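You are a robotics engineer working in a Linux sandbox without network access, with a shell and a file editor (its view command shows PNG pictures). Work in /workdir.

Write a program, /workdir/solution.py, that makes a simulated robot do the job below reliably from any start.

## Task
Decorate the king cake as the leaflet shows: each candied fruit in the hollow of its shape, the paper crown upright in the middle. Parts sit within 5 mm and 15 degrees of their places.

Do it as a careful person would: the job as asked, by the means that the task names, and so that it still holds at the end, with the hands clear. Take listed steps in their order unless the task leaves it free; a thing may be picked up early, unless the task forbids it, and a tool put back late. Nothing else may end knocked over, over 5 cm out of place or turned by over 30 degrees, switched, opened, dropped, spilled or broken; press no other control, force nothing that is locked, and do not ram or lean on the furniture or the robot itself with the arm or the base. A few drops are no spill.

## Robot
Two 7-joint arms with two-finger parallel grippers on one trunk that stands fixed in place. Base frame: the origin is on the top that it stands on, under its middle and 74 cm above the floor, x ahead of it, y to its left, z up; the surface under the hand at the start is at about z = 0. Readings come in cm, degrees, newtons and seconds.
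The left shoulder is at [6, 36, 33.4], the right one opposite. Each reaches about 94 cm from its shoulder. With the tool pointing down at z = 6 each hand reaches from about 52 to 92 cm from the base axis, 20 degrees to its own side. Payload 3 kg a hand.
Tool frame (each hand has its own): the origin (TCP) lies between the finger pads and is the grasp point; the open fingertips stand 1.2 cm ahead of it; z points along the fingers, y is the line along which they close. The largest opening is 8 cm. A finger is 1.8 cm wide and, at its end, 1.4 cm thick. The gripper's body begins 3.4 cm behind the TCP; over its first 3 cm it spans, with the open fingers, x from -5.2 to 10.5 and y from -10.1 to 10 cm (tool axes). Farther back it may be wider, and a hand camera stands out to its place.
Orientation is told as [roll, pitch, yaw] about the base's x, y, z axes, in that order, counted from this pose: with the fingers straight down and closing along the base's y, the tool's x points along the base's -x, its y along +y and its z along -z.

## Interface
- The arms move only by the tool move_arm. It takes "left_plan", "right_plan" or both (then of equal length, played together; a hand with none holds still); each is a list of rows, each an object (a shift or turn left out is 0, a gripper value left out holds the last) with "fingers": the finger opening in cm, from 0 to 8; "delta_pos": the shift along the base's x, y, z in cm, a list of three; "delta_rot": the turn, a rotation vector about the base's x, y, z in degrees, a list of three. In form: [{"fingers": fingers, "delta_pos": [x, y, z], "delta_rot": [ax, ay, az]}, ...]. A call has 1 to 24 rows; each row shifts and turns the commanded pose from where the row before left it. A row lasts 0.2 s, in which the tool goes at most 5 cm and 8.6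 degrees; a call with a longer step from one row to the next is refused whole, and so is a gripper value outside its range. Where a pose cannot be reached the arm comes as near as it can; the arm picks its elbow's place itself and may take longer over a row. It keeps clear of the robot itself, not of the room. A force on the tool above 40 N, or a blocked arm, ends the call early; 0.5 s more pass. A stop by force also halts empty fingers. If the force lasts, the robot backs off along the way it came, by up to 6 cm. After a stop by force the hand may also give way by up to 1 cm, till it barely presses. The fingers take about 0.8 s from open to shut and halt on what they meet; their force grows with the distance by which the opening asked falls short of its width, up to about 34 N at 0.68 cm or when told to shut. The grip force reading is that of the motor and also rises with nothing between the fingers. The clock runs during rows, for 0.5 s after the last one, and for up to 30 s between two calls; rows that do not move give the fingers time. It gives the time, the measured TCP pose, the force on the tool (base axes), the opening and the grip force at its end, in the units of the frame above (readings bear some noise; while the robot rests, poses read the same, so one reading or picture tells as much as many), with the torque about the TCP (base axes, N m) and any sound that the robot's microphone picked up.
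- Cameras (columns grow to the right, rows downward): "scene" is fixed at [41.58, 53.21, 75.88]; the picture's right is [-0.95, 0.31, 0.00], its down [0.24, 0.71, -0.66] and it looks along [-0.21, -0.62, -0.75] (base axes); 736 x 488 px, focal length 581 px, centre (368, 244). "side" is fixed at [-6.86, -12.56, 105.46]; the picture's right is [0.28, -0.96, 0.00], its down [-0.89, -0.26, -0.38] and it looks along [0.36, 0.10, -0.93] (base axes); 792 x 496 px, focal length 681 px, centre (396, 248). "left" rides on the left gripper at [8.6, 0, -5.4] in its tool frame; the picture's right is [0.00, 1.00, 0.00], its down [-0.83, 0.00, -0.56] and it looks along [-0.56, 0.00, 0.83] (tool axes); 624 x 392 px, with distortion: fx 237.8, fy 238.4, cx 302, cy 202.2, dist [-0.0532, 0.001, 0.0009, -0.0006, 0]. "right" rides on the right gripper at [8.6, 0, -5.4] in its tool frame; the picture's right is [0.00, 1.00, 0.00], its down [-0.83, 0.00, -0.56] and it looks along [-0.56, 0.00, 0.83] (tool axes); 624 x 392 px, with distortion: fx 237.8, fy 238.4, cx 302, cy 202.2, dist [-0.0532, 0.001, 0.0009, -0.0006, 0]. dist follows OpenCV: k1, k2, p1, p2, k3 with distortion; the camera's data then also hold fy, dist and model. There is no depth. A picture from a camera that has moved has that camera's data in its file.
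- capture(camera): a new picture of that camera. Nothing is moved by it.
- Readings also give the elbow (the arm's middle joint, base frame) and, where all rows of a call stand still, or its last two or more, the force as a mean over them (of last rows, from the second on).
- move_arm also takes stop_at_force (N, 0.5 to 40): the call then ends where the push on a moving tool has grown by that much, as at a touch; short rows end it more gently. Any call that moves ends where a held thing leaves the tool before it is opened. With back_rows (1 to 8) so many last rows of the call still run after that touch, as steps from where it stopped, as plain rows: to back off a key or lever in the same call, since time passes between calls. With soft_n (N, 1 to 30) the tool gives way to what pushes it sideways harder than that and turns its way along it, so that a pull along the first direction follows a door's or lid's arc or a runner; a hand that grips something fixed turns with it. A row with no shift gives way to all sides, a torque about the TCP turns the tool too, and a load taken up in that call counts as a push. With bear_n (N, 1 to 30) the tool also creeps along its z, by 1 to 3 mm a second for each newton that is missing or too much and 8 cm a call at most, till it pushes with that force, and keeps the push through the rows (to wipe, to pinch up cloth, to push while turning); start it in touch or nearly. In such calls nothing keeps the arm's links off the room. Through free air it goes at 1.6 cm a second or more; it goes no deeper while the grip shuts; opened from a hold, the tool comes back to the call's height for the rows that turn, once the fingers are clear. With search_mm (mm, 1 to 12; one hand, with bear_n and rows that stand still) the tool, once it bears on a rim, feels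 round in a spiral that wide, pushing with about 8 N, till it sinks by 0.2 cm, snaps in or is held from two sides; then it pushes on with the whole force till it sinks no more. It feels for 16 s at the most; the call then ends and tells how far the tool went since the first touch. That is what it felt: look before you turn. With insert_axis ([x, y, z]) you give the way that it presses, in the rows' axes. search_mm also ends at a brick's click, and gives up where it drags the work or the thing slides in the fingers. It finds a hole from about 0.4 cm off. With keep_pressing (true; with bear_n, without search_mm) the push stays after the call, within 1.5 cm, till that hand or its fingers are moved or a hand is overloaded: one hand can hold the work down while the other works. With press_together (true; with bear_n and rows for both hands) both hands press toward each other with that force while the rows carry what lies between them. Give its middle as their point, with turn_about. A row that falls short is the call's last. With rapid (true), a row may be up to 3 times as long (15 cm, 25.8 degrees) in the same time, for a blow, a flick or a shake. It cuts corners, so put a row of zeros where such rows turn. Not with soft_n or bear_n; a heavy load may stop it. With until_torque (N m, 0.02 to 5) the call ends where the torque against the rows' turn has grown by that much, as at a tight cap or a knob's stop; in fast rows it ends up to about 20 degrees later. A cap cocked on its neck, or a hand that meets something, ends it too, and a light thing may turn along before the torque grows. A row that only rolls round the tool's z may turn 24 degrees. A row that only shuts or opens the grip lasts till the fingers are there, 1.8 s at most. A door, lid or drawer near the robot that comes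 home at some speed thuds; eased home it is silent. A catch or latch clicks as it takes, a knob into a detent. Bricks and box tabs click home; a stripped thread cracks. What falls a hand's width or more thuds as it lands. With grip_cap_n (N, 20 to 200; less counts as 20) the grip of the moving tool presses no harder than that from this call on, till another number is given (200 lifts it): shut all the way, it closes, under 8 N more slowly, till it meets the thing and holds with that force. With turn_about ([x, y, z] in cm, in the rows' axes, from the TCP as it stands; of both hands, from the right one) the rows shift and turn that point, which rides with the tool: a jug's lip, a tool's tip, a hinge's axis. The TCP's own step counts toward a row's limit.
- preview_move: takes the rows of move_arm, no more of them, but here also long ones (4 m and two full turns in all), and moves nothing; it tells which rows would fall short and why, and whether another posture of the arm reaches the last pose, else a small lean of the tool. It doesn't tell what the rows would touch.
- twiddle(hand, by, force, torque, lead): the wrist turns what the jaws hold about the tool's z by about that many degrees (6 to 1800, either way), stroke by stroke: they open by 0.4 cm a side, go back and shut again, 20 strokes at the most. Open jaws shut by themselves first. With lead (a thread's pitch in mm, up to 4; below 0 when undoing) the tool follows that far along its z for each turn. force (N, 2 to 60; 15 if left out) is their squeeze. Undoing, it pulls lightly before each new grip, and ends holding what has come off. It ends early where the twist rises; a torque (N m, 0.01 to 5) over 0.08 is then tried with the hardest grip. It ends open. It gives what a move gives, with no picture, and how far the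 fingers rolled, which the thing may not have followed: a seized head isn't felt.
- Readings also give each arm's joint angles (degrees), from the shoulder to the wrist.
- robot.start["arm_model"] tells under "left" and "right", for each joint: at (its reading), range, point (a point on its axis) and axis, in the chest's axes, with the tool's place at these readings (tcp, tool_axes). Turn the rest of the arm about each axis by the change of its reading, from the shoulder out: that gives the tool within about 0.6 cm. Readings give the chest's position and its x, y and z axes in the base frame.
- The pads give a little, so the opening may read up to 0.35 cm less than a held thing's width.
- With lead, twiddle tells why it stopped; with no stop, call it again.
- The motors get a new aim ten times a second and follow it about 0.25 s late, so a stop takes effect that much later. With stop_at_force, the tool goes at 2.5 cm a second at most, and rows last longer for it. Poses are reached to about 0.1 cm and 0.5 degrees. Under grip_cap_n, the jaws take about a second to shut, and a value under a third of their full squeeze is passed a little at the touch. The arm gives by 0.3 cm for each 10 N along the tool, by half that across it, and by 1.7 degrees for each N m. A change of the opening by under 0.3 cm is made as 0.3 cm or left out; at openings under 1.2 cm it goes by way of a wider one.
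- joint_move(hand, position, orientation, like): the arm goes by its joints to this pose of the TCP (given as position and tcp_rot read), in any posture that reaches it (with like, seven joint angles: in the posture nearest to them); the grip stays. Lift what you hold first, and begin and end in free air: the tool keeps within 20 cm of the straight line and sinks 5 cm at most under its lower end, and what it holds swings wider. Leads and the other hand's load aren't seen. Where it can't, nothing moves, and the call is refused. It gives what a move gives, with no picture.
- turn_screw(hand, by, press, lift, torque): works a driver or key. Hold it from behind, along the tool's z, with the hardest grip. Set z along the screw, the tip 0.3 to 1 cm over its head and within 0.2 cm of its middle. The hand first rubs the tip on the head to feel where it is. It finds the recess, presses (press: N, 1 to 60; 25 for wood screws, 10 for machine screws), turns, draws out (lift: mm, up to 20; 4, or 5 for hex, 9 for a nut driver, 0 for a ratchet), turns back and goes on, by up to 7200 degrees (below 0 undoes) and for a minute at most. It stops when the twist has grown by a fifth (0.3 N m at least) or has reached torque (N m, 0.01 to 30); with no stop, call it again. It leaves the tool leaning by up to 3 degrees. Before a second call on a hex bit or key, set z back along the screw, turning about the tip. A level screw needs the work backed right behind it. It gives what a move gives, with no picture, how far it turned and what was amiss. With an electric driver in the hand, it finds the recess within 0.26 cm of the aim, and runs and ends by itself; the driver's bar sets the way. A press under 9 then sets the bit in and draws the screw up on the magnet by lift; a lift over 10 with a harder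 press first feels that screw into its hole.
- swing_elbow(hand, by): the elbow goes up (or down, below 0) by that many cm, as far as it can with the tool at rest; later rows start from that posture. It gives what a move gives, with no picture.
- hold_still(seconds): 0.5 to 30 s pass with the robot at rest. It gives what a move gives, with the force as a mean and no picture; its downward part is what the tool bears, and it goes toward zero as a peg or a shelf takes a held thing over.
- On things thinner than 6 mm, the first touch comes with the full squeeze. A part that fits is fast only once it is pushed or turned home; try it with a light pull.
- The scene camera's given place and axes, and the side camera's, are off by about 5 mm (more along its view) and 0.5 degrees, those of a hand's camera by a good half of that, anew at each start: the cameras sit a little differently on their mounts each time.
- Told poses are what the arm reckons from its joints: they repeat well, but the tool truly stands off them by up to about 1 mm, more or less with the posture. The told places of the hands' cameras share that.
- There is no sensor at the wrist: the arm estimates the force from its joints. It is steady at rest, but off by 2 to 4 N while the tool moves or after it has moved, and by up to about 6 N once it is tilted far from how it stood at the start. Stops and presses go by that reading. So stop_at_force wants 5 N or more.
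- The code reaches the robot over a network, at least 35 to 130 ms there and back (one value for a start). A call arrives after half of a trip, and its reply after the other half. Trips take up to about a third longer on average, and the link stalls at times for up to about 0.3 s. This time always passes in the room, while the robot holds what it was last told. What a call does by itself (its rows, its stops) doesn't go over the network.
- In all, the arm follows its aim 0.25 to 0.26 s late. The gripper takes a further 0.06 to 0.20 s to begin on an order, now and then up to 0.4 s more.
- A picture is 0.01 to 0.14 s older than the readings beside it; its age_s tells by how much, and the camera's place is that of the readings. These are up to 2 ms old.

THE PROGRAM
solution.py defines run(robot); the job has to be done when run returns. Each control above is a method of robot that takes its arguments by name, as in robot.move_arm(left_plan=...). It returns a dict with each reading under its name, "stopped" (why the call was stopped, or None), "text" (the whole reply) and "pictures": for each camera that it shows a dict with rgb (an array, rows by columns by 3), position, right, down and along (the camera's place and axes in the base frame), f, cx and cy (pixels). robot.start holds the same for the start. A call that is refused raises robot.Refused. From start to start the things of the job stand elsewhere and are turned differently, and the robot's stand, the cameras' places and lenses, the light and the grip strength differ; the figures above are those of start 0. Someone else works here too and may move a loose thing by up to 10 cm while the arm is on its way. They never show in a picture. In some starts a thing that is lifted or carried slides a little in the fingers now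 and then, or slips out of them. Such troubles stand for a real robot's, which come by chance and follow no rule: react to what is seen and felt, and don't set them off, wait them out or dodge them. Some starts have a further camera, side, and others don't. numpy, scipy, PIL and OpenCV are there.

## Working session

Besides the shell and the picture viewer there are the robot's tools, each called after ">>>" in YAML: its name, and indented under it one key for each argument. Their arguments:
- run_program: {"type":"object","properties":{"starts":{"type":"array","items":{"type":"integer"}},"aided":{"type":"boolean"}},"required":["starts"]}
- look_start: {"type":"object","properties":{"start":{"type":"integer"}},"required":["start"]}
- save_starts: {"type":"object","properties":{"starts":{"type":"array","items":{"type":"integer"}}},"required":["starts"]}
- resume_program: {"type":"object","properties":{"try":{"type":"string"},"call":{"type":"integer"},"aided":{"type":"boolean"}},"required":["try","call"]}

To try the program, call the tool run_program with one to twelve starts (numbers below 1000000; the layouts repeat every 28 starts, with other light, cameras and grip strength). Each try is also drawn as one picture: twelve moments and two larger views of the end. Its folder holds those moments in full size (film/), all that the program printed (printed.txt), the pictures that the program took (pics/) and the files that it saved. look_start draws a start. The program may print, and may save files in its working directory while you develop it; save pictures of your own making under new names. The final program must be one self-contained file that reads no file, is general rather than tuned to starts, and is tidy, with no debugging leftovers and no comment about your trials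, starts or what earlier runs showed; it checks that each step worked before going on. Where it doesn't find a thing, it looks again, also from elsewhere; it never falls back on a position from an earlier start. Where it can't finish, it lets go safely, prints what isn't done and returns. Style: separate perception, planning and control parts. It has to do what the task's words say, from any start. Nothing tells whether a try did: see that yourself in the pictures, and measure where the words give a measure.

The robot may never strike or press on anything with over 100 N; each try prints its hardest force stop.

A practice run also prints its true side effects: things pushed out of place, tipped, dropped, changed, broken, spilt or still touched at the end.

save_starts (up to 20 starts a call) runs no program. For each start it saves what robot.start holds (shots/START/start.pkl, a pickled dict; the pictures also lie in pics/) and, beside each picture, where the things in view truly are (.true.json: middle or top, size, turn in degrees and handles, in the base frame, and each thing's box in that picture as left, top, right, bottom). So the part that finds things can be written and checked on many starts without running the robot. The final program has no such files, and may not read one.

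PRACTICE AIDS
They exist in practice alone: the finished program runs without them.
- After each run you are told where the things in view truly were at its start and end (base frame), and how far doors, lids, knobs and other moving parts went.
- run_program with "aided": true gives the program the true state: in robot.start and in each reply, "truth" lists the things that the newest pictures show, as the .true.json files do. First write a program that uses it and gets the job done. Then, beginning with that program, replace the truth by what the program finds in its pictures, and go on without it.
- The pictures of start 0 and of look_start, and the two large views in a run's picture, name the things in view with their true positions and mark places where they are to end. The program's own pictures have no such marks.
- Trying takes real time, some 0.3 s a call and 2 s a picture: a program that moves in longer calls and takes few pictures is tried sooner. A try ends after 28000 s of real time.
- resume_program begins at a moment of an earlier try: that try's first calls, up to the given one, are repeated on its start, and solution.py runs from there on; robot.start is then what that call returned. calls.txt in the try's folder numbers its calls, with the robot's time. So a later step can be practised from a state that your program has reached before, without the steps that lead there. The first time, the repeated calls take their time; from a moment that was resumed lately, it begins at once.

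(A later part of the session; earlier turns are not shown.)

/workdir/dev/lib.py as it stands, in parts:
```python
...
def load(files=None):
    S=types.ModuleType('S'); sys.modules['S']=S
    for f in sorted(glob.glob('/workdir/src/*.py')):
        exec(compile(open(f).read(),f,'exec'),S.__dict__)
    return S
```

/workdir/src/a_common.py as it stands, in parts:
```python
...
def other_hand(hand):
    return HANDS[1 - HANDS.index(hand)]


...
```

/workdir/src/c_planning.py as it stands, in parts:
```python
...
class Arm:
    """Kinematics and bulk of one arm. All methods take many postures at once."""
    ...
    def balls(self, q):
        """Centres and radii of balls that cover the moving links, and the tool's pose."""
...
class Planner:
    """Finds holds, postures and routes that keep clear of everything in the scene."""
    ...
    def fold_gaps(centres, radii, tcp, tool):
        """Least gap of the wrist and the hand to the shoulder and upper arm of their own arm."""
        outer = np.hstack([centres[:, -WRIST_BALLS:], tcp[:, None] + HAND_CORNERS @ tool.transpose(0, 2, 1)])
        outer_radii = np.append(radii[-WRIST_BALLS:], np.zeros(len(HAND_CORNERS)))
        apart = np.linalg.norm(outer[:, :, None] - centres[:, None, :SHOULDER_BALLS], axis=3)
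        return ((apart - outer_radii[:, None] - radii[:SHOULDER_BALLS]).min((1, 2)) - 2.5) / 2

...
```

```bash
cd /workdir && cat src/d_control.py src/e_job.py dev/hooks.py dev/build.sh dev/dbg1.py dev/cases.py dev/data.py dev/replay.py dev/truth.py
```

```text
# ======================================================================================
# Control
# ======================================================================================

TOUCH_FORCE = 7.0
LEAST_SQUEEZE = 1.0
BITES = (0.18, 0.36)    # a tenth of a cm gives about 2.5 N, and fruit dents from 7 N on


class Mishap(Exception):
    """A step did not work as planned."""


class Refusal(Mishap):
    """The robot would not make a move."""


class Hands:
    """Moves the arms, works the fingers and keeps the latest readings."""

    def __init__(self, robot):
        self.robot, self.reply = robot, robot.start
        self.aims = {hand: self.pose(hand) for hand in HANDS}

    def pose(self, hand):
        return tool_pose(self.reply, hand)

    def posture(self, hand):
        return np.radians(self.reply[f"{hand}_joint angles"])

    def opening(self, hand):
        return self.reply[f"{hand}_opening"]

    def squeeze(self, hand):
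        return self.reply[f"{hand}_grip_force"]

    def picture(self, camera):
        return self.robot.capture(camera=camera)["pictures"][camera]

    def move(self, hand, points, rot=None, step=2.5, feel=False):
        """Leads the TCP straight through the points; the turn is made on the way to the first."""
        position, start_rot = self.aims[hand]
        rot = start_rot if rot is None else rot
        turn, rows = np.degrees(turns_between(start_rot, rot)), []
        for point in points:
            count = int(np.ceil(max(np.linalg.norm(point - position) / step, np.linalg.norm(turn) / 6, 0.01)))
            rows += [{"delta_pos": ((point - position) / count).tolist(), "delta_rot": (turn / count).tolist()}] * count
            position, turn = point, np.zeros(3)
        guard = {"stop_at_force": TOUCH_FORCE} if feel else {}
        for first in range(0, len(rows), 24):
            self.call("move_arm", **{f"{hand}_plan": rows[first:first + 24]}, **guard)
            if self.reply["stopped"]:
                break
        self.check_arrival(hand, position, rot)

    def joint_move(self, hand, position, rot, posture):
        orientation = Rotation.from_matrix(rot @ TOOL_DOWN).as_euler("xyz", degrees=True)
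        self.call("joint_move", hand=hand, position=position.tolist(), orientation=orientation.tolist(),
                  like=np.degrees(posture).tolist())
        self.check_arrival(hand, position, rot)

    def check_arrival(self, hand, position, rot):
        there, there_rot = self.pose(hand)
        miss = np.linalg.norm(there - position) + 8 * np.linalg.norm(turns_between(there_rot, rot))
        self.aims[hand] = (position, rot) if miss < 0.4 and not self.reply["stopped"] else (there, there_rot)
        if self.reply["stopped"] or miss > 1.0:
            raise Mishap(f"the {hand} hand did not get there: {self.reply['stopped'] or 'it fell short'}")

    def set_fingers(self, hand, opening):
        if abs(self.opening(hand) - opening) > 0.05:
            self.call("move_arm", **{f"{hand}_plan": [{"fingers": round(float(opening), 2)}]})

    def grip_gently(self, hand, width):
        """Shuts the fingers just under the width, a little tighter at each try, till they bear on the part."""
        wide = self.opening(hand)
        for bite in BITES:
            self.set_fingers(hand, width - bite)
            if self.squeeze(hand) > LEAST_SQUEEZE:
                return
            self.set_fingers(hand, wide)
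        raise Mishap("the fingers met nothing")

    def call(self, control, **arguments):
        try:
            self.reply = getattr(self.robot, control)(**arguments)
        except self.robot.Refused as refusal:
            raise Refusal(f"{control} was refused: {refusal}") from refusal


# ======================================================================================
# The job
# ======================================================================================

TRIES_PER_STEP = 12
CAKE_VIEW_DISTANCE = 24.0
TABLE_VIEW_DISTANCE = 32.0


class Job:
    """Surveys the table, then works through the leaflet's steps and checks each of them."""

    def __init__(self, robot):
        self.start = robot.start
        self.scene = Scene()
        self.hands = Hands(robot)
        self.planner = Planner(robot.start, self.scene)
        self.eyes = Perception(self.scene, robot.start)

    # ---- moving and looking ----------------------------------------------------------

    def look(self, camera):
        return self.eyes.view(self.hands.picture(camera), camera, self.hands.reply)

    def route(self, hand, goal, load=None):
        points = hand_points(self.hands.opening(hand))
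        if load:
            points = np.vstack([points, load.points()[::4]])
        return self.planner.route(hand, self.hands.posture(hand), goal, self.hands.posture(other_hand(hand)), points)

    def travel(self, hand, goal, load=None):
        """Brings the arm into a posture along a clear route; load is the held part in the tool frame."""
        if np.abs(self.hands.posture(hand) - goal).max() < 0.06:
            return
        stops = self.route(hand, goal, load)
        if stops is None:
            raise Mishap(f"the {hand} arm has no clear route")
        for stop in stops:
            _, _, position, rot = self.planner.arms[hand].frames(stop)
            try:
                self.hands.joint_move(hand, position[0], rot[0], stop)
            except Refusal:
                self.planner.shun(hand, stop)
                raise

    def park(self, hand):
        self.travel(hand, self.planner.rest[hand])

    def rise(self, hand, level):
        position, _ = self.hands.aims[hand]
        if position[2] < level - 0.3:
            self.hands.move(hand, [np.append(position[:2], level)])

    def look_from(self, hand, viewpoints):
        """A picture from the first of the viewpoints that the arm gets to, and that viewpoint's bearing."""
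        self.park(other_hand(hand))
        for _, bearing, posture in viewpoints[:4]:
            try:
                self.travel(hand, posture)
            except Mishap:
                continue
            return self.look(hand), bearing
        raise Mishap(f"the {hand} hand has no place to look from")

    def look_at(self, point, distance, hands=HANDS):
        """A picture of the point from the hand that has it easiest."""
        options = {hand: self.planner.viewpoints(hand, point, distance) for hand in hands}
        hand = min(options, key=lambda hand: options[hand][0][0] if options[hand] else np.inf)
        return self.look_from(hand, options[hand])[0]

    # ---- the survey ------------------------------------------------------------------

    def survey(self):
        views = [self.eyes.view(picture, camera, self.start) for camera, picture in self.start["pictures"].items()]
        for hand in HANDS:
            self.rise(hand, HIGH_LEVEL)
            views.append(self.look(hand))
        if not self.eyes.find_cake(views):
            raise Mishap("the cake is not to be seen")
        self.eyes.map_table(views)
        self.planner.choose_rest()
        for hand in HANDS:
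            self.park(hand)
        for hand, side in zip(HANDS, (1, -1)):
            views = self.circle_cake(hand)
            self.eyes.calibrate(hand, views)
            views.append(self.look_at(np.append(self.scene.cake.xy + [0, 30 * side], 0), TABLE_VIEW_DISTANCE, [hand]))
            self.eyes.map_table(views)
            self.eyes.spot_parts(views[-1])
        self.planner.choose_rest()

    def circle_cake(self, hand):
        """Pictures of the cake from bearings as far apart as the arm allows."""
        views, bearings = [], []
        middle = np.append(self.scene.cake.xy, CAKE_TOP)
        for distance in (CAKE_VIEW_DISTANCE + 4, CAKE_VIEW_DISTANCE, CAKE_VIEW_DISTANCE - 4):
            def price(viewpoint):
                apart = min((abs(wrap(viewpoint[1] - bearing)) for bearing in bearings), default=0)
                return viewpoint[0] - 2.5 * apart
            view, bearing = self.look_from(hand, sorted(self.planner.viewpoints(hand, middle, distance), key=price))
            views.append(view)
            bearings.append(bearing)
        return views

    def search(self, kind):
        for hand in HANDS:
            self.park(hand)
        for camera in self.start["pictures"]:
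            self.eyes.spot_parts(self.look(camera))

    # ---- one part --------------------------------------------------------------------

    def choose_transfer(self, kind):
        postures = {hand: self.hands.posture(hand) for hand in HANDS}
        for option in self.planner.transfers(self.scene.loose_parts(kind), self.scene.empty_seats(kind), postures):
            hand = option.pick.hold.hand
            rest, points = self.planner.rest[other_hand(hand)], hand_points(option.pick.opening)
            legs = ((postures[hand], option.pick.posture), (option.pick.posture, option.place.posture))
            if all(self.planner.route(hand, start, goal, rest, points) for start, goal in legs):
                return option
        raise Mishap(f"no hand can bring a {kind.name} to its place")

    def pick_up(self, part, reach):
        """Closes in on the part, looking at each stage, and lifts it. Gives its pose in the tool frame."""
        hand, kind = reach.hold.hand, part.kind
        self.park(other_hand(hand))
        self.hands.set_fingers(hand, reach.opening)
        self.travel(hand, reach.posture)
        self.sight(part, reach, leeway=2.5)
        position, rot = reach.pose(part)
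        above = max(kind.height, FIG.height) + 0.5 - kind.grip_level
        self.hands.move(hand, [np.append(position[:2], self.hands.aims[hand][0][2]), position + above * UP], rot)
        self.sight(part, reach, leeway=1.0)
        position, rot = reach.pose(part)
        self.hands.move(hand, [position + above * UP, position], rot, feel=True)
        self.sight(part, reach, leeway=0.5)
        self.hands.grip_gently(hand, reach.hold.span(kind))
        position, rot = self.hands.pose(hand)
        load = Part(kind, rot.T @ (part.foot - position) * [1, 0, 1], rot.T @ part.rot)
        self.scene.parts.remove(part)
        self.hands.move(hand, [hover_over(position, kind)], step=2.0)
        return self.check_load(self.look(hand), hand, load)

    def sight(self, part, reach, leeway):
        """Looks at the part and its neighbours again, and makes sure that the reach still suits."""
        before, view = replace(part), self.look(reach.hold.hand)
        found = self.eyes.measure(view, part)
        self.eyes.spot_parts(view)
        shift, turn = part.misfit(before)
        if not found or shift > leeway or turn > 0.45:
            raise Mishap(f"the {part.kind.name} is not where it was")
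        if not self.planner.is_clear(reach, part):
            raise Mishap(f"there is no room for the fingers at the {part.kind.name}")

    def check_load(self, view, hand, load):
        seen = self.eyes.measure_held(view, self.hands.pose(hand), load)
        if seen is None:
            raise Mishap(f"the {load.kind.name} is not in the hand")
        return seen

    def set_down(self, load, seat, reach):
        hand, kind = reach.hold.hand, seat.kind
        self.travel(hand, reach.posture, load)
        view = self.look(hand)
        if not self.eyes.follow_cake(view):
            raise Mishap("the cake is not where it was")
        load = self.check_load(view, hand, load)
        position, rot = self.release_pose(load, seat, reach)
        self.hands.move(hand, [np.append(position[:2], self.hands.aims[hand][0][2]), position + 1.2 * UP], rot, 1.5)
        load = self.check_load(self.look(hand), hand, load)
        position, rot = self.release_pose(load, seat, reach)
        self.hands.move(hand, [position + 1.2 * UP, position], rot, feel=True)
        self.hands.set_fingers(hand, reach.opening)
        part = replace(seat)
        self.scene.parts.append(part)
        self.hands.move(hand, [hover_over(position, kind) + UP], step=1.5)
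        if not self.eyes.measure(self.look(hand), part):
            raise Mishap(f"the {kind.name} is not where it was set down")

    @staticmethod
    def release_pose(load, seat, reach):
        position, rot = reach.pose(seat)
        middle = position + rot @ load.middle
        return position + (seat.middle - middle) * [1, 1, 0], rot

    # ---- the whole -------------------------------------------------------------------

    def do_step(self, kind):
        for _ in range(TRIES_PER_STEP):
            if not self.scene.empty_seats(kind):
                return
            try:
                if not self.scene.loose_parts(kind):
                    self.search(kind)
                    continue
                transfer = self.choose_transfer(kind)
                self.set_down(self.pick_up(transfer.part, transfer.pick), transfer.seat, transfer.place)
            except Mishap as mishap:
                print(f"Trying again: {mishap}.")
                self.recover()

    def recover(self):
        for hand in HANDS:
            if self.hands.squeeze(hand) > 0.5:
                self.hands.set_fingers(hand, self.hands.opening(hand) + 0.7)
            self.rise(hand, HOVER + 2)

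    def run(self):
        self.survey()
        for kind in LEAFLET_STEPS:
            self.do_step(kind)
        for hand in HANDS:
            self.park(hand)


def run(robot):
    Job(robot).run()


# ---------------- development hooks (never part of the final program) ----------------
import pickle, sys, time, traceback
np.set_printoptions(precision=2, suppress=True, linewidth=200)
KINDS = {'candied orange': ORANGE, 'candied cherry': CHERRY, 'candied fig': FIG, 'candied pumpkin strip': STRIP, 'paper crown': CROWN}

GRIP_STATS = 0
class Logged:
    def __init__(s, robot):
        s.r = robot; s.start = robot.start; s.Refused = robot.Refused; s.n = 0; s.log = []; s.last = robot.start; s.truth = robot.start.get('truth'); s.notes = []
    def __getattr__(s, name):
        def call(**kw):
            stack = [f.name for f in traceback.extract_stack()[:-1] if not f.name.startswith(('<', '_'))]
            s.n += 1
            try: r = getattr(s.r, name)(**kw)
            except s.Refused as e:
                s.log.append(dict(n=s.n, name=name, kw=kw, stack=stack, refused=str(e))); raise
            if name != 'capture': s.last = r
            else: s.truth = r.get('truth')
            e = dict(n=s.n, name=name, kw=kw, stack=stack, truth=r.get('truth'), read={k: v for k, v in s.last.items() if k not in ('pictures', 'truth', 'arm_model')})
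            if name == 'capture': e['cam'] = {k: v for k, v in r['pictures'][kw['camera']].items() if k != 'rgb'}
            s.log.append(e)
            return r
        return call

def true_part(t):
    c = np.array(t['centre'], float); k = KINDS[t['name']]
    return Part(k, c - k.height / 2 * UP, turn_z(np.radians(t['yaw'])))

class TruePerception:
    def __init__(s, scene, start):
        s.scene = scene; s.start = start
    def view(s, picture, camera, reply):
        return LOG.truth
    def find_cake(s, views):
        for t in sum(views, []):
            if t['name'] == 'king cake': s.scene.put_cake(Flat(np.array(t['centre'][:2]), np.radians(t['yaw'] + 90))); return True
        c = np.array([t['centre'] for t in s.start['truth'] if t['name'].startswith('cand')])
        s.scene.put_cake(Flat(np.array([33.7, (c[:, 1].min() + c[:, 1].max()) / 2]), 0.)); return True
    def map_table(s, views):
        sc = s.scene
        for t in sum(views, []):
            c = np.array(t['centre'][:2], float); y = np.radians(t['yaw'] + 90)
            if t['name'] == 'king cake': sc.put_cake(Flat(c, y))
            if t['name'] == 'fruit dish' and not sc.dish_under(np.append(c, 0)): sc.dishes.append(Flat(c, y))
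            if t['name'] == 'leaflet' and abs(c[1] - sc.cake.xy[1]) < 20: sc.leaflets = [Flat(c - 9.65 * heading(y)[:2], y)]
        if not sc.leaflets: sc.leaflets = [Flat(sc.cake.xy + [16, 2], 0.)]
        sc.far_edge = sc.cake.xy[0] + 39; sc.right_edge = sc.cake.xy[1] - 60; sc.left_edge = sc.cake.xy[1] + 50
        if not sc.parts: s.spot_parts(s.start['truth'])
    def calibrate(s, hand, views): s.map_table(views)
    def follow_cake(s, view):
        s.map_table([view]); return True
    def set(s, p, q):
        p.foot = q.foot
        if p.kind is CROWN: p.rot = turn_z(p.yaw + wrap(q.yaw - p.yaw, np.pi / 4))
        elif not p.kind.is_round: p.rot = turn_z(p.yaw + wrap(q.yaw - p.yaw, np.pi))
    def spot_parts(s, view):
        for k in LEAFLET_STEPS:
            seen = [true_part(t) for t in view if KINDS.get(t['name']) is k]; known = [p for p in s.scene.parts if p.kind is k]
            if not seen: continue
            D = np.array([[min(np.linalg.norm(a.foot - b.foot), 12) for b in known] for a in seen]).reshape(len(seen), len(known))
            used = set()
            for i, j in zip(*linear_sum_assignment(D)):
                if D[i, j] < 2 or len(known) == (1 if k is CROWN else 3): s.set(known[j], seen[i]); used.add(i)
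            s.scene.parts += [p for i, p in enumerate(seen) if i not in used]
    def measure(s, view, part):
        seen = [true_part(t) for t in view if KINDS.get(t['name']) is part.kind]
        q = min(seen, key=lambda q: np.linalg.norm(q.foot - part.foot), default=None)
        if q is None or np.linalg.norm(q.foot - part.foot) > 3: print('   truth does not show', part.kind.name, part.foot, None if q is None else q.foot); return q is None and part.foot[2] > 4
        s.set(part, q); return True
    def measure_held(s, view, pose, load):
        p, R = pose; m = p + R @ load.middle
        seen = [t for t in view if KINDS.get(t['name']) is load.kind and np.linalg.norm(t['centre'] - m) < 2]
        if not seen: print('   held not in truth'); return load if LOG.last['left_grip_force'] + LOG.last['right_grip_force'] > 0.8 else None
        d = np.array(seen[0]['centre']) - m
        if np.linalg.norm(d) > 0.2 or seen[0]['tilt'] > 5: print('   SLIDE', load.kind.name, R.T @ d, 'tilt', seen[0]['tilt'], 'call', LOG.n)
        return Part(load.kind, load.foot + R.T @ d, load.rot)

def _traced(cls, name, show):
    plain = getattr(cls, name)
    def f(self, *a, **k):
        r = plain(self, *a, **k); show(self, r, *a); return r
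    setattr(cls, name, f)
_traced(Job, 'choose_transfer', lambda j, t, k: print(f"#{LOG.n} {k.name[:6]} {t.pick.hold.hand[0]}{t.pick.hold.lean_degrees:+d}{'E' * t.pick.hold.by_ends} c{t.cost:.0f} {t.part.foot[:2]}", end=' '))
_traced(Hands, 'grip_gently', lambda h, r, hand, w: print(f"grip {h.opening(hand)} {h.squeeze(hand)}N", end=' '))
def _placed(j, r, load, seat, reach):
    p = j.scene.parts[-1]; print('off', p.middle - seat.middle, round(np.degrees(p.misfit(seat)[1])))
_traced(Job, 'set_down', _placed)

def grip_stats(n):
    plain = Hands.grip_gently
    def f(self, hand, width):
        wide = round(self.opening(hand), 1); out = []
        for k in range(n if width < 5 else 2):
            t = self.reply['time_s']; self.set_fingers(hand, width - BITES[0]); dt = self.reply['time_s'] - t
            out.append('%.0f' % self.squeeze(hand) + ('L' if dt > 3.5 else '') + ('S' if self.reply['stopped'] else ''))
            self.set_fingers(hand, wide)
        print('[' + ' '.join(out) + ']', end=' ')
        return plain(self, hand, width)
    Hands.grip_gently = f

def run(robot):
    global LOG, Perception
    LOG = Logged(robot); t0 = time.process_time()
    if TRUE_EYES: Perception = TruePerception
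    if GRIP_STATS: grip_stats(GRIP_STATS)
    job = Job(LOG)
    try: job.run()
    except Exception: traceback.print_exc(file=sys.stdout)
    finally:
        print('calls', LOG.n, 'pics', sum(e['name'] == 'capture' for e in LOG.log), 'cpu', round(time.process_time() - t0), 'sim', LOG.last['time_s'])
        pickle.dump(dict(log=LOG.log, start={k: v for k, v in robot.start.items() if k != 'pictures'}), open('log.pkl', 'wb'))
#!/bin/bash
# usage: build.sh final | dev | true
cd /workdir; cat src/*.py > solution.py
case $1 in
 dev) cat dev/hooks.py >> solution.py; echo "TRUE_EYES = False" >> solution.py;;
 true) cat dev/hooks.py >> solution.py; echo "TRUE_EYES = True" >> solution.py;;
esac
python3 -m py_compile solution.py && wc -l solution.py
import sys; sys.path.insert(0,'dev')
from cases import *
cs=build(['013_start0','013_start1','013_start9','013_start18'])
print('base'); score(cs)
def dist(a): return np.linalg.norm(a-0.5*a.mean(-1,keepdims=True),axis=-1)
def variant(sig,white,dark):
    def scores(self,shifts,blur):
        if len(self.points)<4: return np.zeros(len(shifts))
        pixels,step=self.view.project(self.points+shifts[:,None]),1.3*blur*self.normals
        deep,inner,outer=(self.view.sample(pixels+t*step,blur) for t in (-2,-1,1))
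        rgb=S.colours(deep); own=np.median(deep,axis=1,keepdims=True)
        m=self.colour.match(rgb)
        if dark and self.colour is S.FIG.colour: m=np.maximum(m,np.clip((45-rgb.max(-1))/15,0,1))
        c=dist(inner-outer); b=m
        if sig: 
            b=b/(1+(dist(deep-own)/sig)**2); c=np.maximum(dist(outer-own)-dist(inner-own),0)*.5+.5*c
        if white and self.colour is S.ORANGE.colour and self.points[:,2].mean()>4: b=b*(1-S.WHITE.match(S.colours(self.view.sample(pixels+2*step,blur))))
        return np.mean(b*c/(c+.25),axis=1)
    S.Outline.scores=scores
for a in [(0,1,1),(.6,0,1),(.6,1,1),(.35,1,1)]:
    print(a); variant(*a); score(cs,a==(.6,1,1) and .15)
import sys; sys.path.insert(0,'dev')
from replay import *
import collections,copy
from dataclasses import replace
def build(runs):
    out=[]; rng=np.random.default_rng(0)
    for r in runs:
        st,C,sc,E,V=survey(r,False); stage=0;last=''
        for c in C[10:]:
            if c['camera'] not in S.HANDS or 'search' in c['where']: continue
            w=c['where'].split('/')[-1]; stage=stage+1 if w==last else 0; last=w
            p,Rt=S.tool_pose(c['read'],c['camera']); TP=[tpart(t) for t in c['truth'] if t['name'] in K and t['tilt']<10]
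            if not TP or stage>2: continue
            q=min(TP,key=lambda q:np.linalg.norm((q.middle-p)*[1,1,.2])); 
            if np.linalg.norm((q.middle-p)[:2])>2.5: continue
            v=V(c); held=c['read'][c['camera']+'_grip_force']>.8
            ray=q.middle-v.position; across=np.cross(Rt[:,1],ray); across/=np.linalg.norm(across)
            d=across*rng.uniform(-.3,.3) if held else np.append(rng.uniform(-.4,.4,2),0)
            out.append(dict(r=r,n=c['n'],v=v,E=E,q=q,g=replace(q,foot=q.foot+d,rot=q.rot@S.turn_z(rng.uniform(-.2,.2))),held=held,ways=np.array([across,0*across]) if held else S.LEVEL_WAYS,tag=('held' if held else w[:3]+str(stage)),Rt=Rt))
    return out
def score(cases,show=False):
    R=collections.defaultdict(list); bad=[]
    for c in cases:
        v,E,q=c['v'],c['E'],c['q']; f,s=E.fit_part(v,c['g'],.8,.4,c['ways'])
        d=f.foot-q.foot; a=np.degrees(S.wrap(f.yaw-q.yaw,q.kind.period)) if q.kind.period else 0
        e=np.linalg.norm(d)*(1 if c['held'] else min(1,np.cos(v.slant_at(q.middle))/.75))
        R[q.kind.name[:6],c['tag']].append([e,abs(a),s])
        if show and (e>.25 or abs(a)>7 or s<show):
            px=v.project(q.middle); im=cv2.resize(cv2.getRectSubPix(np.uint8(S.colours(v.logs[0])+.5)[:,:,::-1].copy(),(150,150),tuple(px)),None,fx=2,fy=2,interpolation=cv2.INTER_CUBIC)
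            for u in v.project(E.outline_of(v,f).points): cv2.circle(im,tuple(np.int32((u-px+75)*2)),1,(255,255,0),-1)
            cv2.putText(im,f"{c['r'][4:]} {c['n']} {c['tag']} sl{np.degrees(v.slant_at(q.middle)):.0f}",(2,14),0,.45,(0,255,255)); cv2.putText(im,f"{d} a{a:.0f} s{s:.2f}",(2,292),0,.42,(0,255,255)); bad.append(im)
    for k in sorted({k[0] for k in R}):
        print(k,' | '.join('%s e%.2f/%.2f a%.0f s%.2f/%.2f'%(t,*[(a[:,0].mean(),a[:,0].max(),a[:,1].max(),a[:,2].mean(),a[:,2].min()) for a in [np.array(R[k,t])]][0]) for kk,t in sorted(R) if kk==k))
    if bad:
        print(len(bad)); bad=bad[:24]
        while len(bad)%6: bad.append(bad[0]*0)
        cv2.imwrite('dev/t.png',np.vstack([np.hstack(bad[i:i+6]) for i in range(0,len(bad),6)]))
import pickle,glob,cv2,json,numpy as np
def run(name):
    D=pickle.load(open(f'/workdir/runs/{name}/log.pkl','rb')); L=D['log']; st=dict(D['start'])
    fs=sorted(glob.glob(f'/workdir/runs/{name}/pics/*.png'))
    def pic(f):
        d=json.load(open(f[:-4]+'.json')); d={k:(np.array(v) if isinstance(v,list) else v) for k,v in d.items()}; d['rgb']=cv2.imread(f)[:,:,::-1].copy(); return d
    st['pictures']={f.split('_')[-1][:-4]:pic(f) for f in fs if '/000_' in f}
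    fs=[f for f in fs if '/000_' not in f]; caps=[e for e in L if e['name']=='capture']
    for e,f in zip(caps,fs):
        assert f.endswith(e['kw']['camera']+'.png'),(f,e['n'])
        e['file']=f; e['camera']=e['kw']['camera']; e['pic']=dict(e['cam'],rgb=cv2.imread(f)[:,:,::-1].copy())
        e['where']='/'.join(x for x in e['stack'] if x not in('run','call','f','do_step','picture','look'))
    return st,caps[:len(fs)]
import sys,time,pickle; sys.path.insert(0,'dev')
import lib,data,cv2,numpy as np
S=lib.load(); np.set_printoptions(precision=2,suppress=True,linewidth=200)
K={'candied orange':S.ORANGE,'candied cherry':S.CHERRY,'candied fig':S.FIG,'candied pumpkin strip':S.STRIP,'paper crown':S.CROWN}
def tpart(t):
    k=K[t['name']]; return S.Part(k,np.array([*t['centre'][:2],t['foot_top_z'][0]]),S.turn_z(np.radians(t['yaw'])))
def survey(r,verbose=True):
    st,C=data.run(r); sc=S.Scene(); E=S.Perception(sc,st); T={}
    for c in C[:10]:
        for t in c['truth']: T[(t['name'],round(t['centre'][1]))]=t
    V=lambda c:E.view(c['pic'],c['camera'],c['read'])
    t0=time.time(); vs=[E.view(p,k,st) for k,p in st['pictures'].items()]+[V(c) for c in C[:2]]
    ok=E.find_cake(vs); hv=[v for v in vs if v.camera in S.HANDS]
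    if verbose: print(r,'cake',ok,sc.cake,[t['centre'] for t in T.values() if t['name']=='king cake'],round(time.time()-t0,1))
    for i,c in enumerate(C[2:10]):
        v=V(c); hv.append(v)
        if i==0: E.find_cake([v],sc.cake)
        if 'circle' in c['where']: ok=E.fit_cake(v,True)
    if verbose: print(' ',ok,sc.cake.xy,np.degrees(sc.cake.yaw).round(2),*[E.corrections[h]*[1,1,1,57.3,57.3,57.3] for h in S.HANDS],round(time.time()-t0,1))
    E.find_leaflet(hv); E.find_dishes(hv); E.find_edges(hv)
    if verbose:
        for t in T.values():
            if t['name']=='leaflet': y=np.radians(t['yaw']+90); print('  leaflet true',np.array(t['centre'][:2])-9.65*S.heading(y)[:2],t['yaw']+90,end='')
            if t['name']=='fruit dish': print('  dish true',t['centre'][:2],(t['yaw']+90)%180,end='')
        print('\n  ',[(f.xy,round(np.degrees(f.yaw))) for f in sc.leaflets+sc.dishes],'far',sc.far_edge-sc.cake.xy[0],'right',sc.right_edge-sc.cake.xy[1],'left',sc.left_edge-sc.cake.xy[1],round(time.time()-t0,1))
    for v in hv[4:]: E.spot_parts(v)
    if verbose:
        TP=[tpart(t) for t in T.values() if t['name'] in K]
        for p in sc.parts:
            q=min([q for q in TP if q.kind is p.kind],key=lambda q:q.misfit(p)[0],default=p); print('  ',p.kind.name[:3],p.foot-q.foot,round(np.degrees(p.misfit(q)[1])),end='')
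        print('\n  ',len(sc.parts),'parts',round(time.time()-t0,1))
    return st,C,sc,E,V
if __name__=='__main__':
    for r in sys.argv[1:]: survey(r)
import pickle, json, glob
CAKE={3:(33.7,2),4:(33.7,2),6:(33.7,7),8:(33.7,2),10:(33.7,2),11:(33.7,-38),13:(33.7,-18),14:(33.7,2),15:(33.7,2),19:(28.7,7),21:(33.7,-48),23:(28.7,-3),26:(33.7,2),27:(33.7,2)}
def things(s):
    th={}
    for f in glob.glob(f'/workdir/shots/{s}/pics/*.true.json'):
        for t in json.load(open(f))['things']: th[(t['name'],tuple(t['centre']))]=t
    return list(th.values())
def start(s): return pickle.load(open(f'/workdir/shots/{s}/start.pkl','rb'))
def true_scene(S,th,cake=None):
    np=S.np; K={'candied orange':S.ORANGE,'candied cherry':S.CHERRY,'candied fig':S.FIG,'candied pumpkin strip':S.STRIP,'paper crown':S.CROWN}
    sc=S.Scene()
    for t in th:
        c=np.array(t['centre'],float); y=np.radians(t['yaw'])
        if t['name'] in K: sc.parts.append(S.Part(K[t['name']],np.array([c[0],c[1],t['foot_top_z'][0]]),S.turn_z(y)))
        if t['name']=='king cake': sc.put_cake(S.Flat(c[:2],y+np.pi/2))
        if t['name']=='fruit dish': sc.dishes.append(S.Flat(c[:2],y+np.pi/2))
    if sc.cake is None: sc.put_cake(S.Flat(np.array(cake,float),0.))
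    for t in th:
        c=np.array(t['centre'],float); y=np.radians(t['yaw'])+np.pi/2
        if t['name']=='leaflet' and abs(c[1]-sc.cake.xy[1])<20: sc.leaflets=[S.Flat(c[:2]-9.65*S.heading(y)[:2],y)]
    if not sc.leaflets: sc.leaflets=[S.Flat(sc.cake.xy+[18,2],0.)]
    sc.far_edge=sc.cake.xy[0]+39; sc.right_edge=sc.cake.xy[1]-60
    sc.left_edge=sc.cake.xy[1]+50; sc.leaflets.append(S.Flat(sc.cake.xy+[13,76],0.))
    return sc
```

View /workdir/start0/pics/000_scene.png

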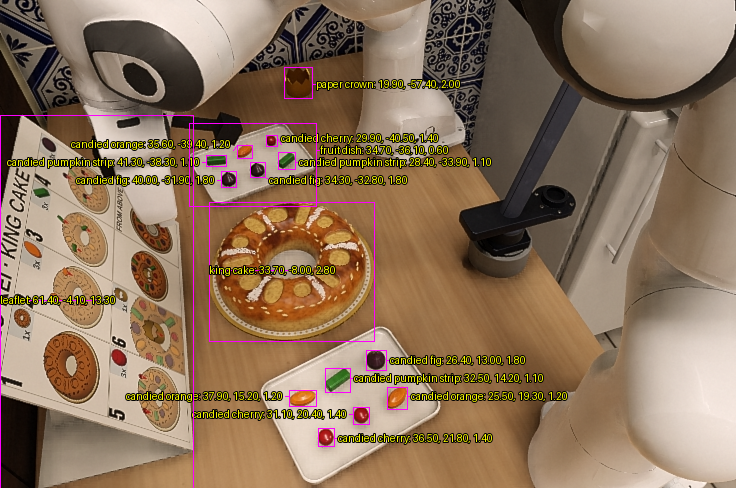

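```bash
cd /workdir && ls runs | tail -30; ls runs/013_start9 runs/013_start9/film; cat runs/013_start9/printed.txt; cat dev/showlog.py dev/feas.py dev/lib.py
```

```text
003_start0
004_start0
005_start1
005_start12
005_start17
006_start21
007_start0
008_start0
009_start0
009_start19
010_start0
011_start0
012_start0
013_start0
013_start1
013_start18
013_start9
runs/013_start9:
calls.txt
film
film.png
log.pkl
pics
printed.txt
solution.py

runs/013_start9/film:
00_0s.png
01_38s.png
02_88s.png
03_126s.png
04_177s.png
05_245s.png
06_358s.png
07_468s.png
08_554s.png
09_648s.png
10_798s.png
11_915s.png
#25 orange r-10 c3 [ 32.2 -70. ] [32S 4 4 4 4 4 5] grip 1.86 4.5N off [-0.1  -0.13  0.05] 0
#57 orange l+20 c4 [28.4 -7.9] [5 35 8 3 8 3 8] grip 1.84 2.9N Trying again: joint_move was refused: it found no way there; nothing moved.
#85 orange l+0 c2 [ 38.7 -16. ] [8 6 8 5 5 16 8] grip 1.92 6.2N off [-0.    0.03  0.05] 0
#117 orange r+42 c8 [ 48.8 -11. ] [4 32 7 3 8 4 8] grip 1.84 2.7N    SLIDE orange [ 0.08 -0.07  0.09] tilt 180 call 146
   SLIDE orange [0.04 0.08 0.01] tilt 180 call 150
   SLIDE orange [-0.07 -0.01  0.11] tilt 180 call 152
off [-0.    0.    0.05] 1
#156 pumpki r+30 c8 [ 24.5 -65.2] [16 17 16 16 16 17 17] grip 1.41 15.7N off [0.   0.07 0.1 ] 0
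#188 pumpki r+0 c1 [ 37.8 -68.3] [16 16 16 16 16 16 16] grip 1.41 16.0N off [-0.1  0.   0.1] 0
#220 pumpki l-10 c2 [ 33.3 -15.1] [16 16 16 16 16 16 16] grip 1.41 16.2N Trying again: joint_move was refused: it found no way there; nothing moved.
#253 pumpki l+10 c2 [ 33.3 -15.1] [16 16 16 12 15 16 16] grip 1.41 15.9N Trying again: joint_move was refused: it found no way there; nothing moved.
#285 pumpki l+10 c3 [ 33.2 -15. ] [16 16 16 16 13 16 16] grip 1.41 15.6N Trying again: joint_move was refused: it found no way there; nothing moved.
#317 pumpki l-10 c3 [ 33.2 -15. ] [16 16 16 16 16 16 16] grip 1.41 15.9N Trying again: joint_move was refused: it found no way there; nothing moved.
#349 pumpki l+0 c3 [ 33.2 -15. ] [16 16 16 16 16 15 13] grip 1.41 16.6N Trying again: joint_move was refused: it found no way there; nothing moved.
#381 fig r-20 c3 [ 35.8 -62.1] [4 4 4 4 4 4 5] grip 2.7 4.5N off [0.1 0.1 0. ] 0
#413 fig r+0 c1 [ 30.3 -63.5] [4 4 4 4 5 4 4] grip 2.7 3.6N off [0.03 0.1  0.  ] 0
#445 fig l+20 c4 [ 27.1 -14.2] [4 4 4 5 4 4 4] grip 2.7 4.4N Trying again: joint_move was refused: it found no way there; nothing moved.
#479 fig l+20 c4 [ 27.  -14.2] [4 5 4 4 4 4 4] grip 2.7 4.0N off [-0.03  0.1   0.  ] 0
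#511 cherry l+0 c1 [39.5 -9.3] [3 6 6 2 27 0 0] Trying again: the fingers met nothing.
#537 cherry l+0 c1 [39.5 -9.3] [0 0 0 0 0 0 0] Trying again: the fingers met nothing.
#562 cherry l+0 c1 [39.5 -9.3] [0 0 0 0 0 0 0] Trying again: the fingers met nothing.
#587 cherry l+0 c1 [39.5 -9.3] [0 0 0 0 0 0 0] Trying again: the fingers met nothing.
#612 cherry l+0 c1 [39.5 -9.3] [0 0 0 0 0 0 0] Trying again: the fingers met nothing.
#637 cherry l+0 c1 [39.5 -9.3] [0 0 0 0 0 0 0] Trying again: the fingers met nothing.
#662 cherry l+0 c1 [39.5 -9.3] [0 0 0 0 0 0 0] Trying again: the fingers met nothing.
#687 cherry l+0 c1 [39.5 -9.3] [0 0 0 0 0 0 0] Trying again: the fingers met nothing.
#712 cherry l+0 c1 [39.5 -9.3] [0 0 0 0 0 0 0] Trying again: the fingers met nothing.
#737 cherry l+0 c1 [39.5 -9.3] [0 0 0 0 0 0 0] Trying again: the fingers met nothing.
#762 cherry l+0 c1 [39.5 -9.3] [0 0 0 0 0 0 0] Trying again: the fingers met nothing.
#787 cherry l+0 c1 [39.5 -9.3] [0 0 0 0 0 0 0] Trying again: the fingers met nothing.
#812 paper  r+20 c6 [ 14.9 -84.7] [3 4] grip 5.34 4.6N off [0.  0.1 0.1] 0
calls 837 pics 161 cpu 37 sim 915.4
import pickle,sys,numpy as np
L=pickle.load(open(f'runs/{sys.argv[1]}/log.pkl','rb'))['log']; a,b=int(sys.argv[2]),int(sys.argv[3])
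for e in L:
    if not a<=e['n']<=b: continue
    kw=e['kw']; h=kw.get('hand') or kw.get('camera') or ('left' if 'left_plan' in kw else 'right')
    st='/'.join(x for x in e['stack'] if x not in('run','call','f','do_step','picture'))[-42:]
    if 'refused' in e: print(e['n'],e['name'],st,'REFUSED',np.round(kw.get('position',0),1),np.round(kw.get('orientation',0)),np.round(kw.get('like',0)),e['refused'][:60]); continue
    r=e['read']
    if e['name']=='capture': print(e['n'],'cap',h,st); continue
    print(e['n'],e['name'][:5],h[0],st,r['time_s'],r[h+'_position'],r[h+'_tcp_rot'],'F',r[h+'_ft_force'],'o',r[h+'_opening'],r[h+'_grip_force'],[round(x) for x in r[h+'_joint angles']],r['stopped'] or '', [l for l in r['text'].split('\n') if 'sound' in l or 'heard' in l] or '')
import sys,time,itertools; sys.path.insert(0,'dev')
import lib,truth,numpy as np
S=lib.load(); np.set_printoptions(precision=1,suppress=True,linewidth=200)
for s in map(int,sys.argv[1:]):
    t0=time.time(); sc=truth.true_scene(S,truth.things(s),truth.CAKE.get(s)); P=S.Planner(truth.start(s),sc)
    P.choose_rest(); out=[]; q=dict(P.rest)
    for k in S.LEAFLET_STEPS:
        while sc.empty_seats(k):
            T=P.transfers(sc.loose_parts(k),sc.empty_seats(k),q)
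            if not T: out.append('NONE'); break
            for t in T:
                h=t.pick.hold; o=S.other_hand(h.hand)
                r0=P.route(h.hand,q[h.hand],t.pick.posture,P.rest[o],S.hand_points(t.pick.opening))
                rt=r0 and P.route(h.hand,t.pick.posture,t.place.posture,P.rest[o],S.hand_points(k.width))
                if rt: break
                out.append('x')
            if not P.route(o,q[o],P.rest[o],q[h.hand],S.hand_points(3)): out.append('NOPARK')
            q[o]=P.rest[o]
            out.append(f"{h.hand[0]}{h.lean_degrees:+d}{'E' if h.by_ends else ''}:{t.cost:.0f}"+''.join('' if r and len(r)==1 else c+str(len(r) if r else 'X') for c,r in (('a',r0),('/',rt))))
            t.part.foot=t.seat.foot; t.part.rot=t.seat.rot; q[h.hand]=t.place.posture
        out.append('|')
    print(s,' '.join(out),'%.0fs'%(time.time()-t0),flush=True)
import types,glob,sys
def load(files=None):
    S=types.ModuleType('S'); sys.modules['S']=S
    for f in sorted(glob.glob('/workdir/src/*.py')):
        exec(compile(open(f).read(),f,'exec'),S.__dict__)
    return S
```

```bash
cd /workdir && python3 - <<'E'
import pickle,sys,numpy as np
sys.path.insert(0,'dev'); import lib; S=lib.load()
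np.set_printoptions(precision=1,suppress=True,linewidth=200)
import glob
for r in sorted(glob.glob('runs/01[0-3]*'))+sorted(glob.glob('runs/009*')):
    try: D=pickle.load(open(r+'/log.pkl','rb'))
    except Exception as e: continue
    L=D['log']; st=D['start']
    if 'arm_model' not in st: continue
    arms={h:S.Arm(st,h) for h in S.HANDS}
    last=None
    for e in L:
        if 'refused' in e and e['name']=='joint_move':
            h=e['kw']['hand']; o=S.other_hand(h)
            q0=np.array(last[h+'_joint angles']); q1=np.array(e['kw']['like']); qo=np.array(last[o+'_joint angles'])
            way=np.radians(np.linspace(q0,q1,20))
            c,rad,tcp,tool=arms[h].balls(way); co,ro,_,_=arms[o].balls(np.radians(qo))
            g=(np.linalg.norm(c[:,:,None]-co[0][None,None],axis=3)-rad[:,None]-ro)
            i=np.unravel_index(g.argmin(),g.shape)
            print(r[5:],e['n'],h[0],q0,'->',q1,'tcp',tcp[0],tcp[-1],'gap %.1f'%g.min(),i,'fold %.1f'%S.Planner.fold_gaps(c,rad,tcp,tool).min(),'o',qo,e['refused'][:40])
        if 'read' in e: last=e['read']
print(np.array(st['arm_model']['left']['range']).tolist())
E
```

```text
Traceback (most recent call last):
  File "<stdin>", line 8, in <module>
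KeyError: 'log'
```

```bash
cd /workdir && cat runs/013_start1/printed.txt | cut -c1-170; python3 dev/showlog.py 013_start9 72 84 | cut -c1-250
```

```text
#22 orange r+30 c6 [20.3 22.9] [4S 4 3 4 3 3 4] grip 1.9 3.5N off [-0.    0.03  0.05] 0
#56 orange r+30 c6 [ 28.  -36.9] [3 4 4 4 4 4 4] grip 1.94 3.3N off [-0.    0.1   0.05] 1
#88 orange r+0 c1 [29.6 13.7] [4 4 12 4 11 3 12] grip 1.94 3.8N off [-0.   -0.03  0.05] 0
#120 pumpki r+0 c1 [24.3 15.2] [7 6 7 6 7 7 7] grip 1.43 7.4N off [-0.1  0.   0.1] 0
#152 pumpki r-20 c3 [ 33.8 -37.3] [7 7 7 7 8 7 7] grip 1.43 7.1N    SLIDE pumpkin strip [0.12 0.11 0.21] tilt 1 call 178
off [0.   0.07 0.1 ] 0
#184 pumpki l+20 c5 [ 22.5 -29.7] Trying again: the left hand did not get there: it fell short.
#191 pumpki l+20 c5 [ 22.5 -29.7] Trying again: the left hand did not get there: it fell short.
#194 pumpki l+20 c5 [ 22.5 -29.7] Trying again: the left hand did not get there: it fell short.
#197 pumpki l+20 c5 [ 22.5 -29.7] Trying again: the left hand did not get there: it fell short.
#200 pumpki l+20 c5 [ 22.5 -29.7] Trying again: the left hand did not get there: it fell short.
#203 pumpki l+20 c5 [ 22.5 -29.7] Trying again: the left hand did not get there: it fell short.
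#206 pumpki l+20 c5 [ 22.5 -29.7] Trying again: the left hand did not get there: it fell short.
#209 pumpki l+20 c5 [ 22.5 -29.7] Trying again: the left hand did not get there: it fell short.
#212 pumpki l+20 c5 [ 22.5 -29.7] Trying again: the left hand did not get there: it fell short.
#215 pumpki l+20 c5 [ 22.5 -29.7] Trying again: the left hand did not get there: it fell short.
#218 fig l-20 c3 [ 34.2 -30.9] [3 4 4 4 4 4 4] grip 2.72 3.8N off [0. 0. 0.] 0
#250 fig l+10 c3 [ 28.5 -30.2] [3 4 4 3 3 4 4] grip 2.72 4.2N off [0.03 0.   0.  ] 0
#283 fig r+10 c3 [18.3 16.9] [3 3 3 4 4 4 3] grip 2.69 3.4N off [-0.03  0.    0.  ] 0
#318 cherry r+0 c1 [31.2 20.2] [2 5 2 0 0 0 0] grip 1.84 1.2N off [ 0.   -0.    0.05] 0
#352 cherry r-10 c2 [25.7 21.4] [2 3 5 3 5 2 6] grip 2.04 2.2N off [0.03 0.   0.05] 0
#384 cherry l-20 c6 [ 22.2 -36.5] Trying again: joint_move was refused: it found no way there; nothing moved.
#388 cherry l+30 c7 [ 22.2 -36.5] Trying again: joint_move was refused: it found no way there; nothing moved.
#391 cherry l+30 c7 [ 22.2 -36.5] Trying again: joint_move was refused: it found no way there; nothing moved.
#393 cherry l+42 c8 [ 22.2 -36.5] [2 0 0 0 0 0 0] Trying again: the fingers met nothing.
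#420 cherry l+42 c8 [ 22.2 -36.5] [0 0 0 0 0 0 0] grip 1.87 1.2N off [-0.03 -0.    0.05] 0
#452 paper  r+0 c4 [ 39.9 -49.4] [0 5] grip 5.44 1.6N off [0.  0.  0.1] 0
calls 477 pics 107 cpu 25 sim 545.1
72 move_ l pick_up/set_fingers 98.2 [28.44, -7.92, 2.21] [-0.1, 20.1, 9.0] F [-2.6, 0.3, -1.1] o 1.84 3.1 [51, 30, 9, 130, 28, 32, 42]  
73 move_ l pick_up/set_fingers 99.4 [28.44, -7.93, 2.21] [-0.1, 20.1, 9.0] F [-2.4, 0.7, -1.1] o 3.25 0.1 [51, 30, 9, 130, 28, 32, 42]  
74 move_ l pick_up/set_fingers 100.8 [28.44, -7.92, 2.21] [-0.1, 20.1, 9.0] F [-2.4, 0.5, -1.1] o 1.79 7.9 [51, 30, 8, 130, 28, 32, 42]  
75 move_ l pick_up/set_fingers 101.9 [28.44, -7.92, 2.21] [-0.1, 20.1, 9.0] F [-2.4, 0.2, -1.1] o 3.29 0.0 [51, 30, 9, 130, 28, 32, 42]  
76 move_ l pick_up/set_fingers 102.9 [28.44, -7.92, 2.21] [-0.1, 20.1, 9.0] F [-2.4, 0.5, -1.3] o 1.84 3.1 [51, 30, 9, 130, 28, 32, 42]  
77 move_ l pick_up/set_fingers 103.9 [28.44, -7.92, 2.21] [-0.1, 20.1, 9.0] F [-2.5, 0.5, -1.0] o 3.25 0.0 [51, 30, 9, 130, 28, 32, 42]  
78 move_ l pick_up/set_fingers 104.8 [28.44, -7.92, 2.21] [-0.1, 20.1, 9.0] F [-2.5, 0.6, -1.2] o 1.79 7.8 [51, 30, 8, 130, 28, 32, 42]  
79 move_ l pick_up/set_fingers 105.8 [28.44, -7.93, 2.21] [-0.1, 20.1, 9.0] F [-2.4, 0.5, -1.4] o 3.29 0.1 [51, 30, 9, 130, 28, 32, 42]  
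80 move_ l pick_up/grip_gently/set_fingers 106.8 [28.44, -7.93, 2.21] [-0.1, 20.1, 9.0] F [-2.4, 0.5, -1.1] o 1.84 2.9 [51, 30, 9, 130, 28, 32, 42]  
81 move_ l pick_up/move 108.3 [28.48, -7.92, 10.64] [-0.1, 20.0, 9.0] F [-1.6, 0.0, 0.4] o 1.84 2.9 [51, 17, 8, 132, 25, 41, 47]  
82 cap left pick_up/look
83 joint l set_down/travel/joint_move 111.2 [47.55, -14.8, 13.32] [29.8, 11.8, -7.7] F [-0.6, 2.0, -3.9] o 1.84 3.2 [56, 52, -3, 66, -10, 91, 46]  
84 joint_move set_down/travel/joint_move REFUSED [ 25.3 -38.   10.7] [ 0. 20. -0.] [ 51.  69.  41.  54. -20.  72.  78.] it found no way there; nothing moved
```

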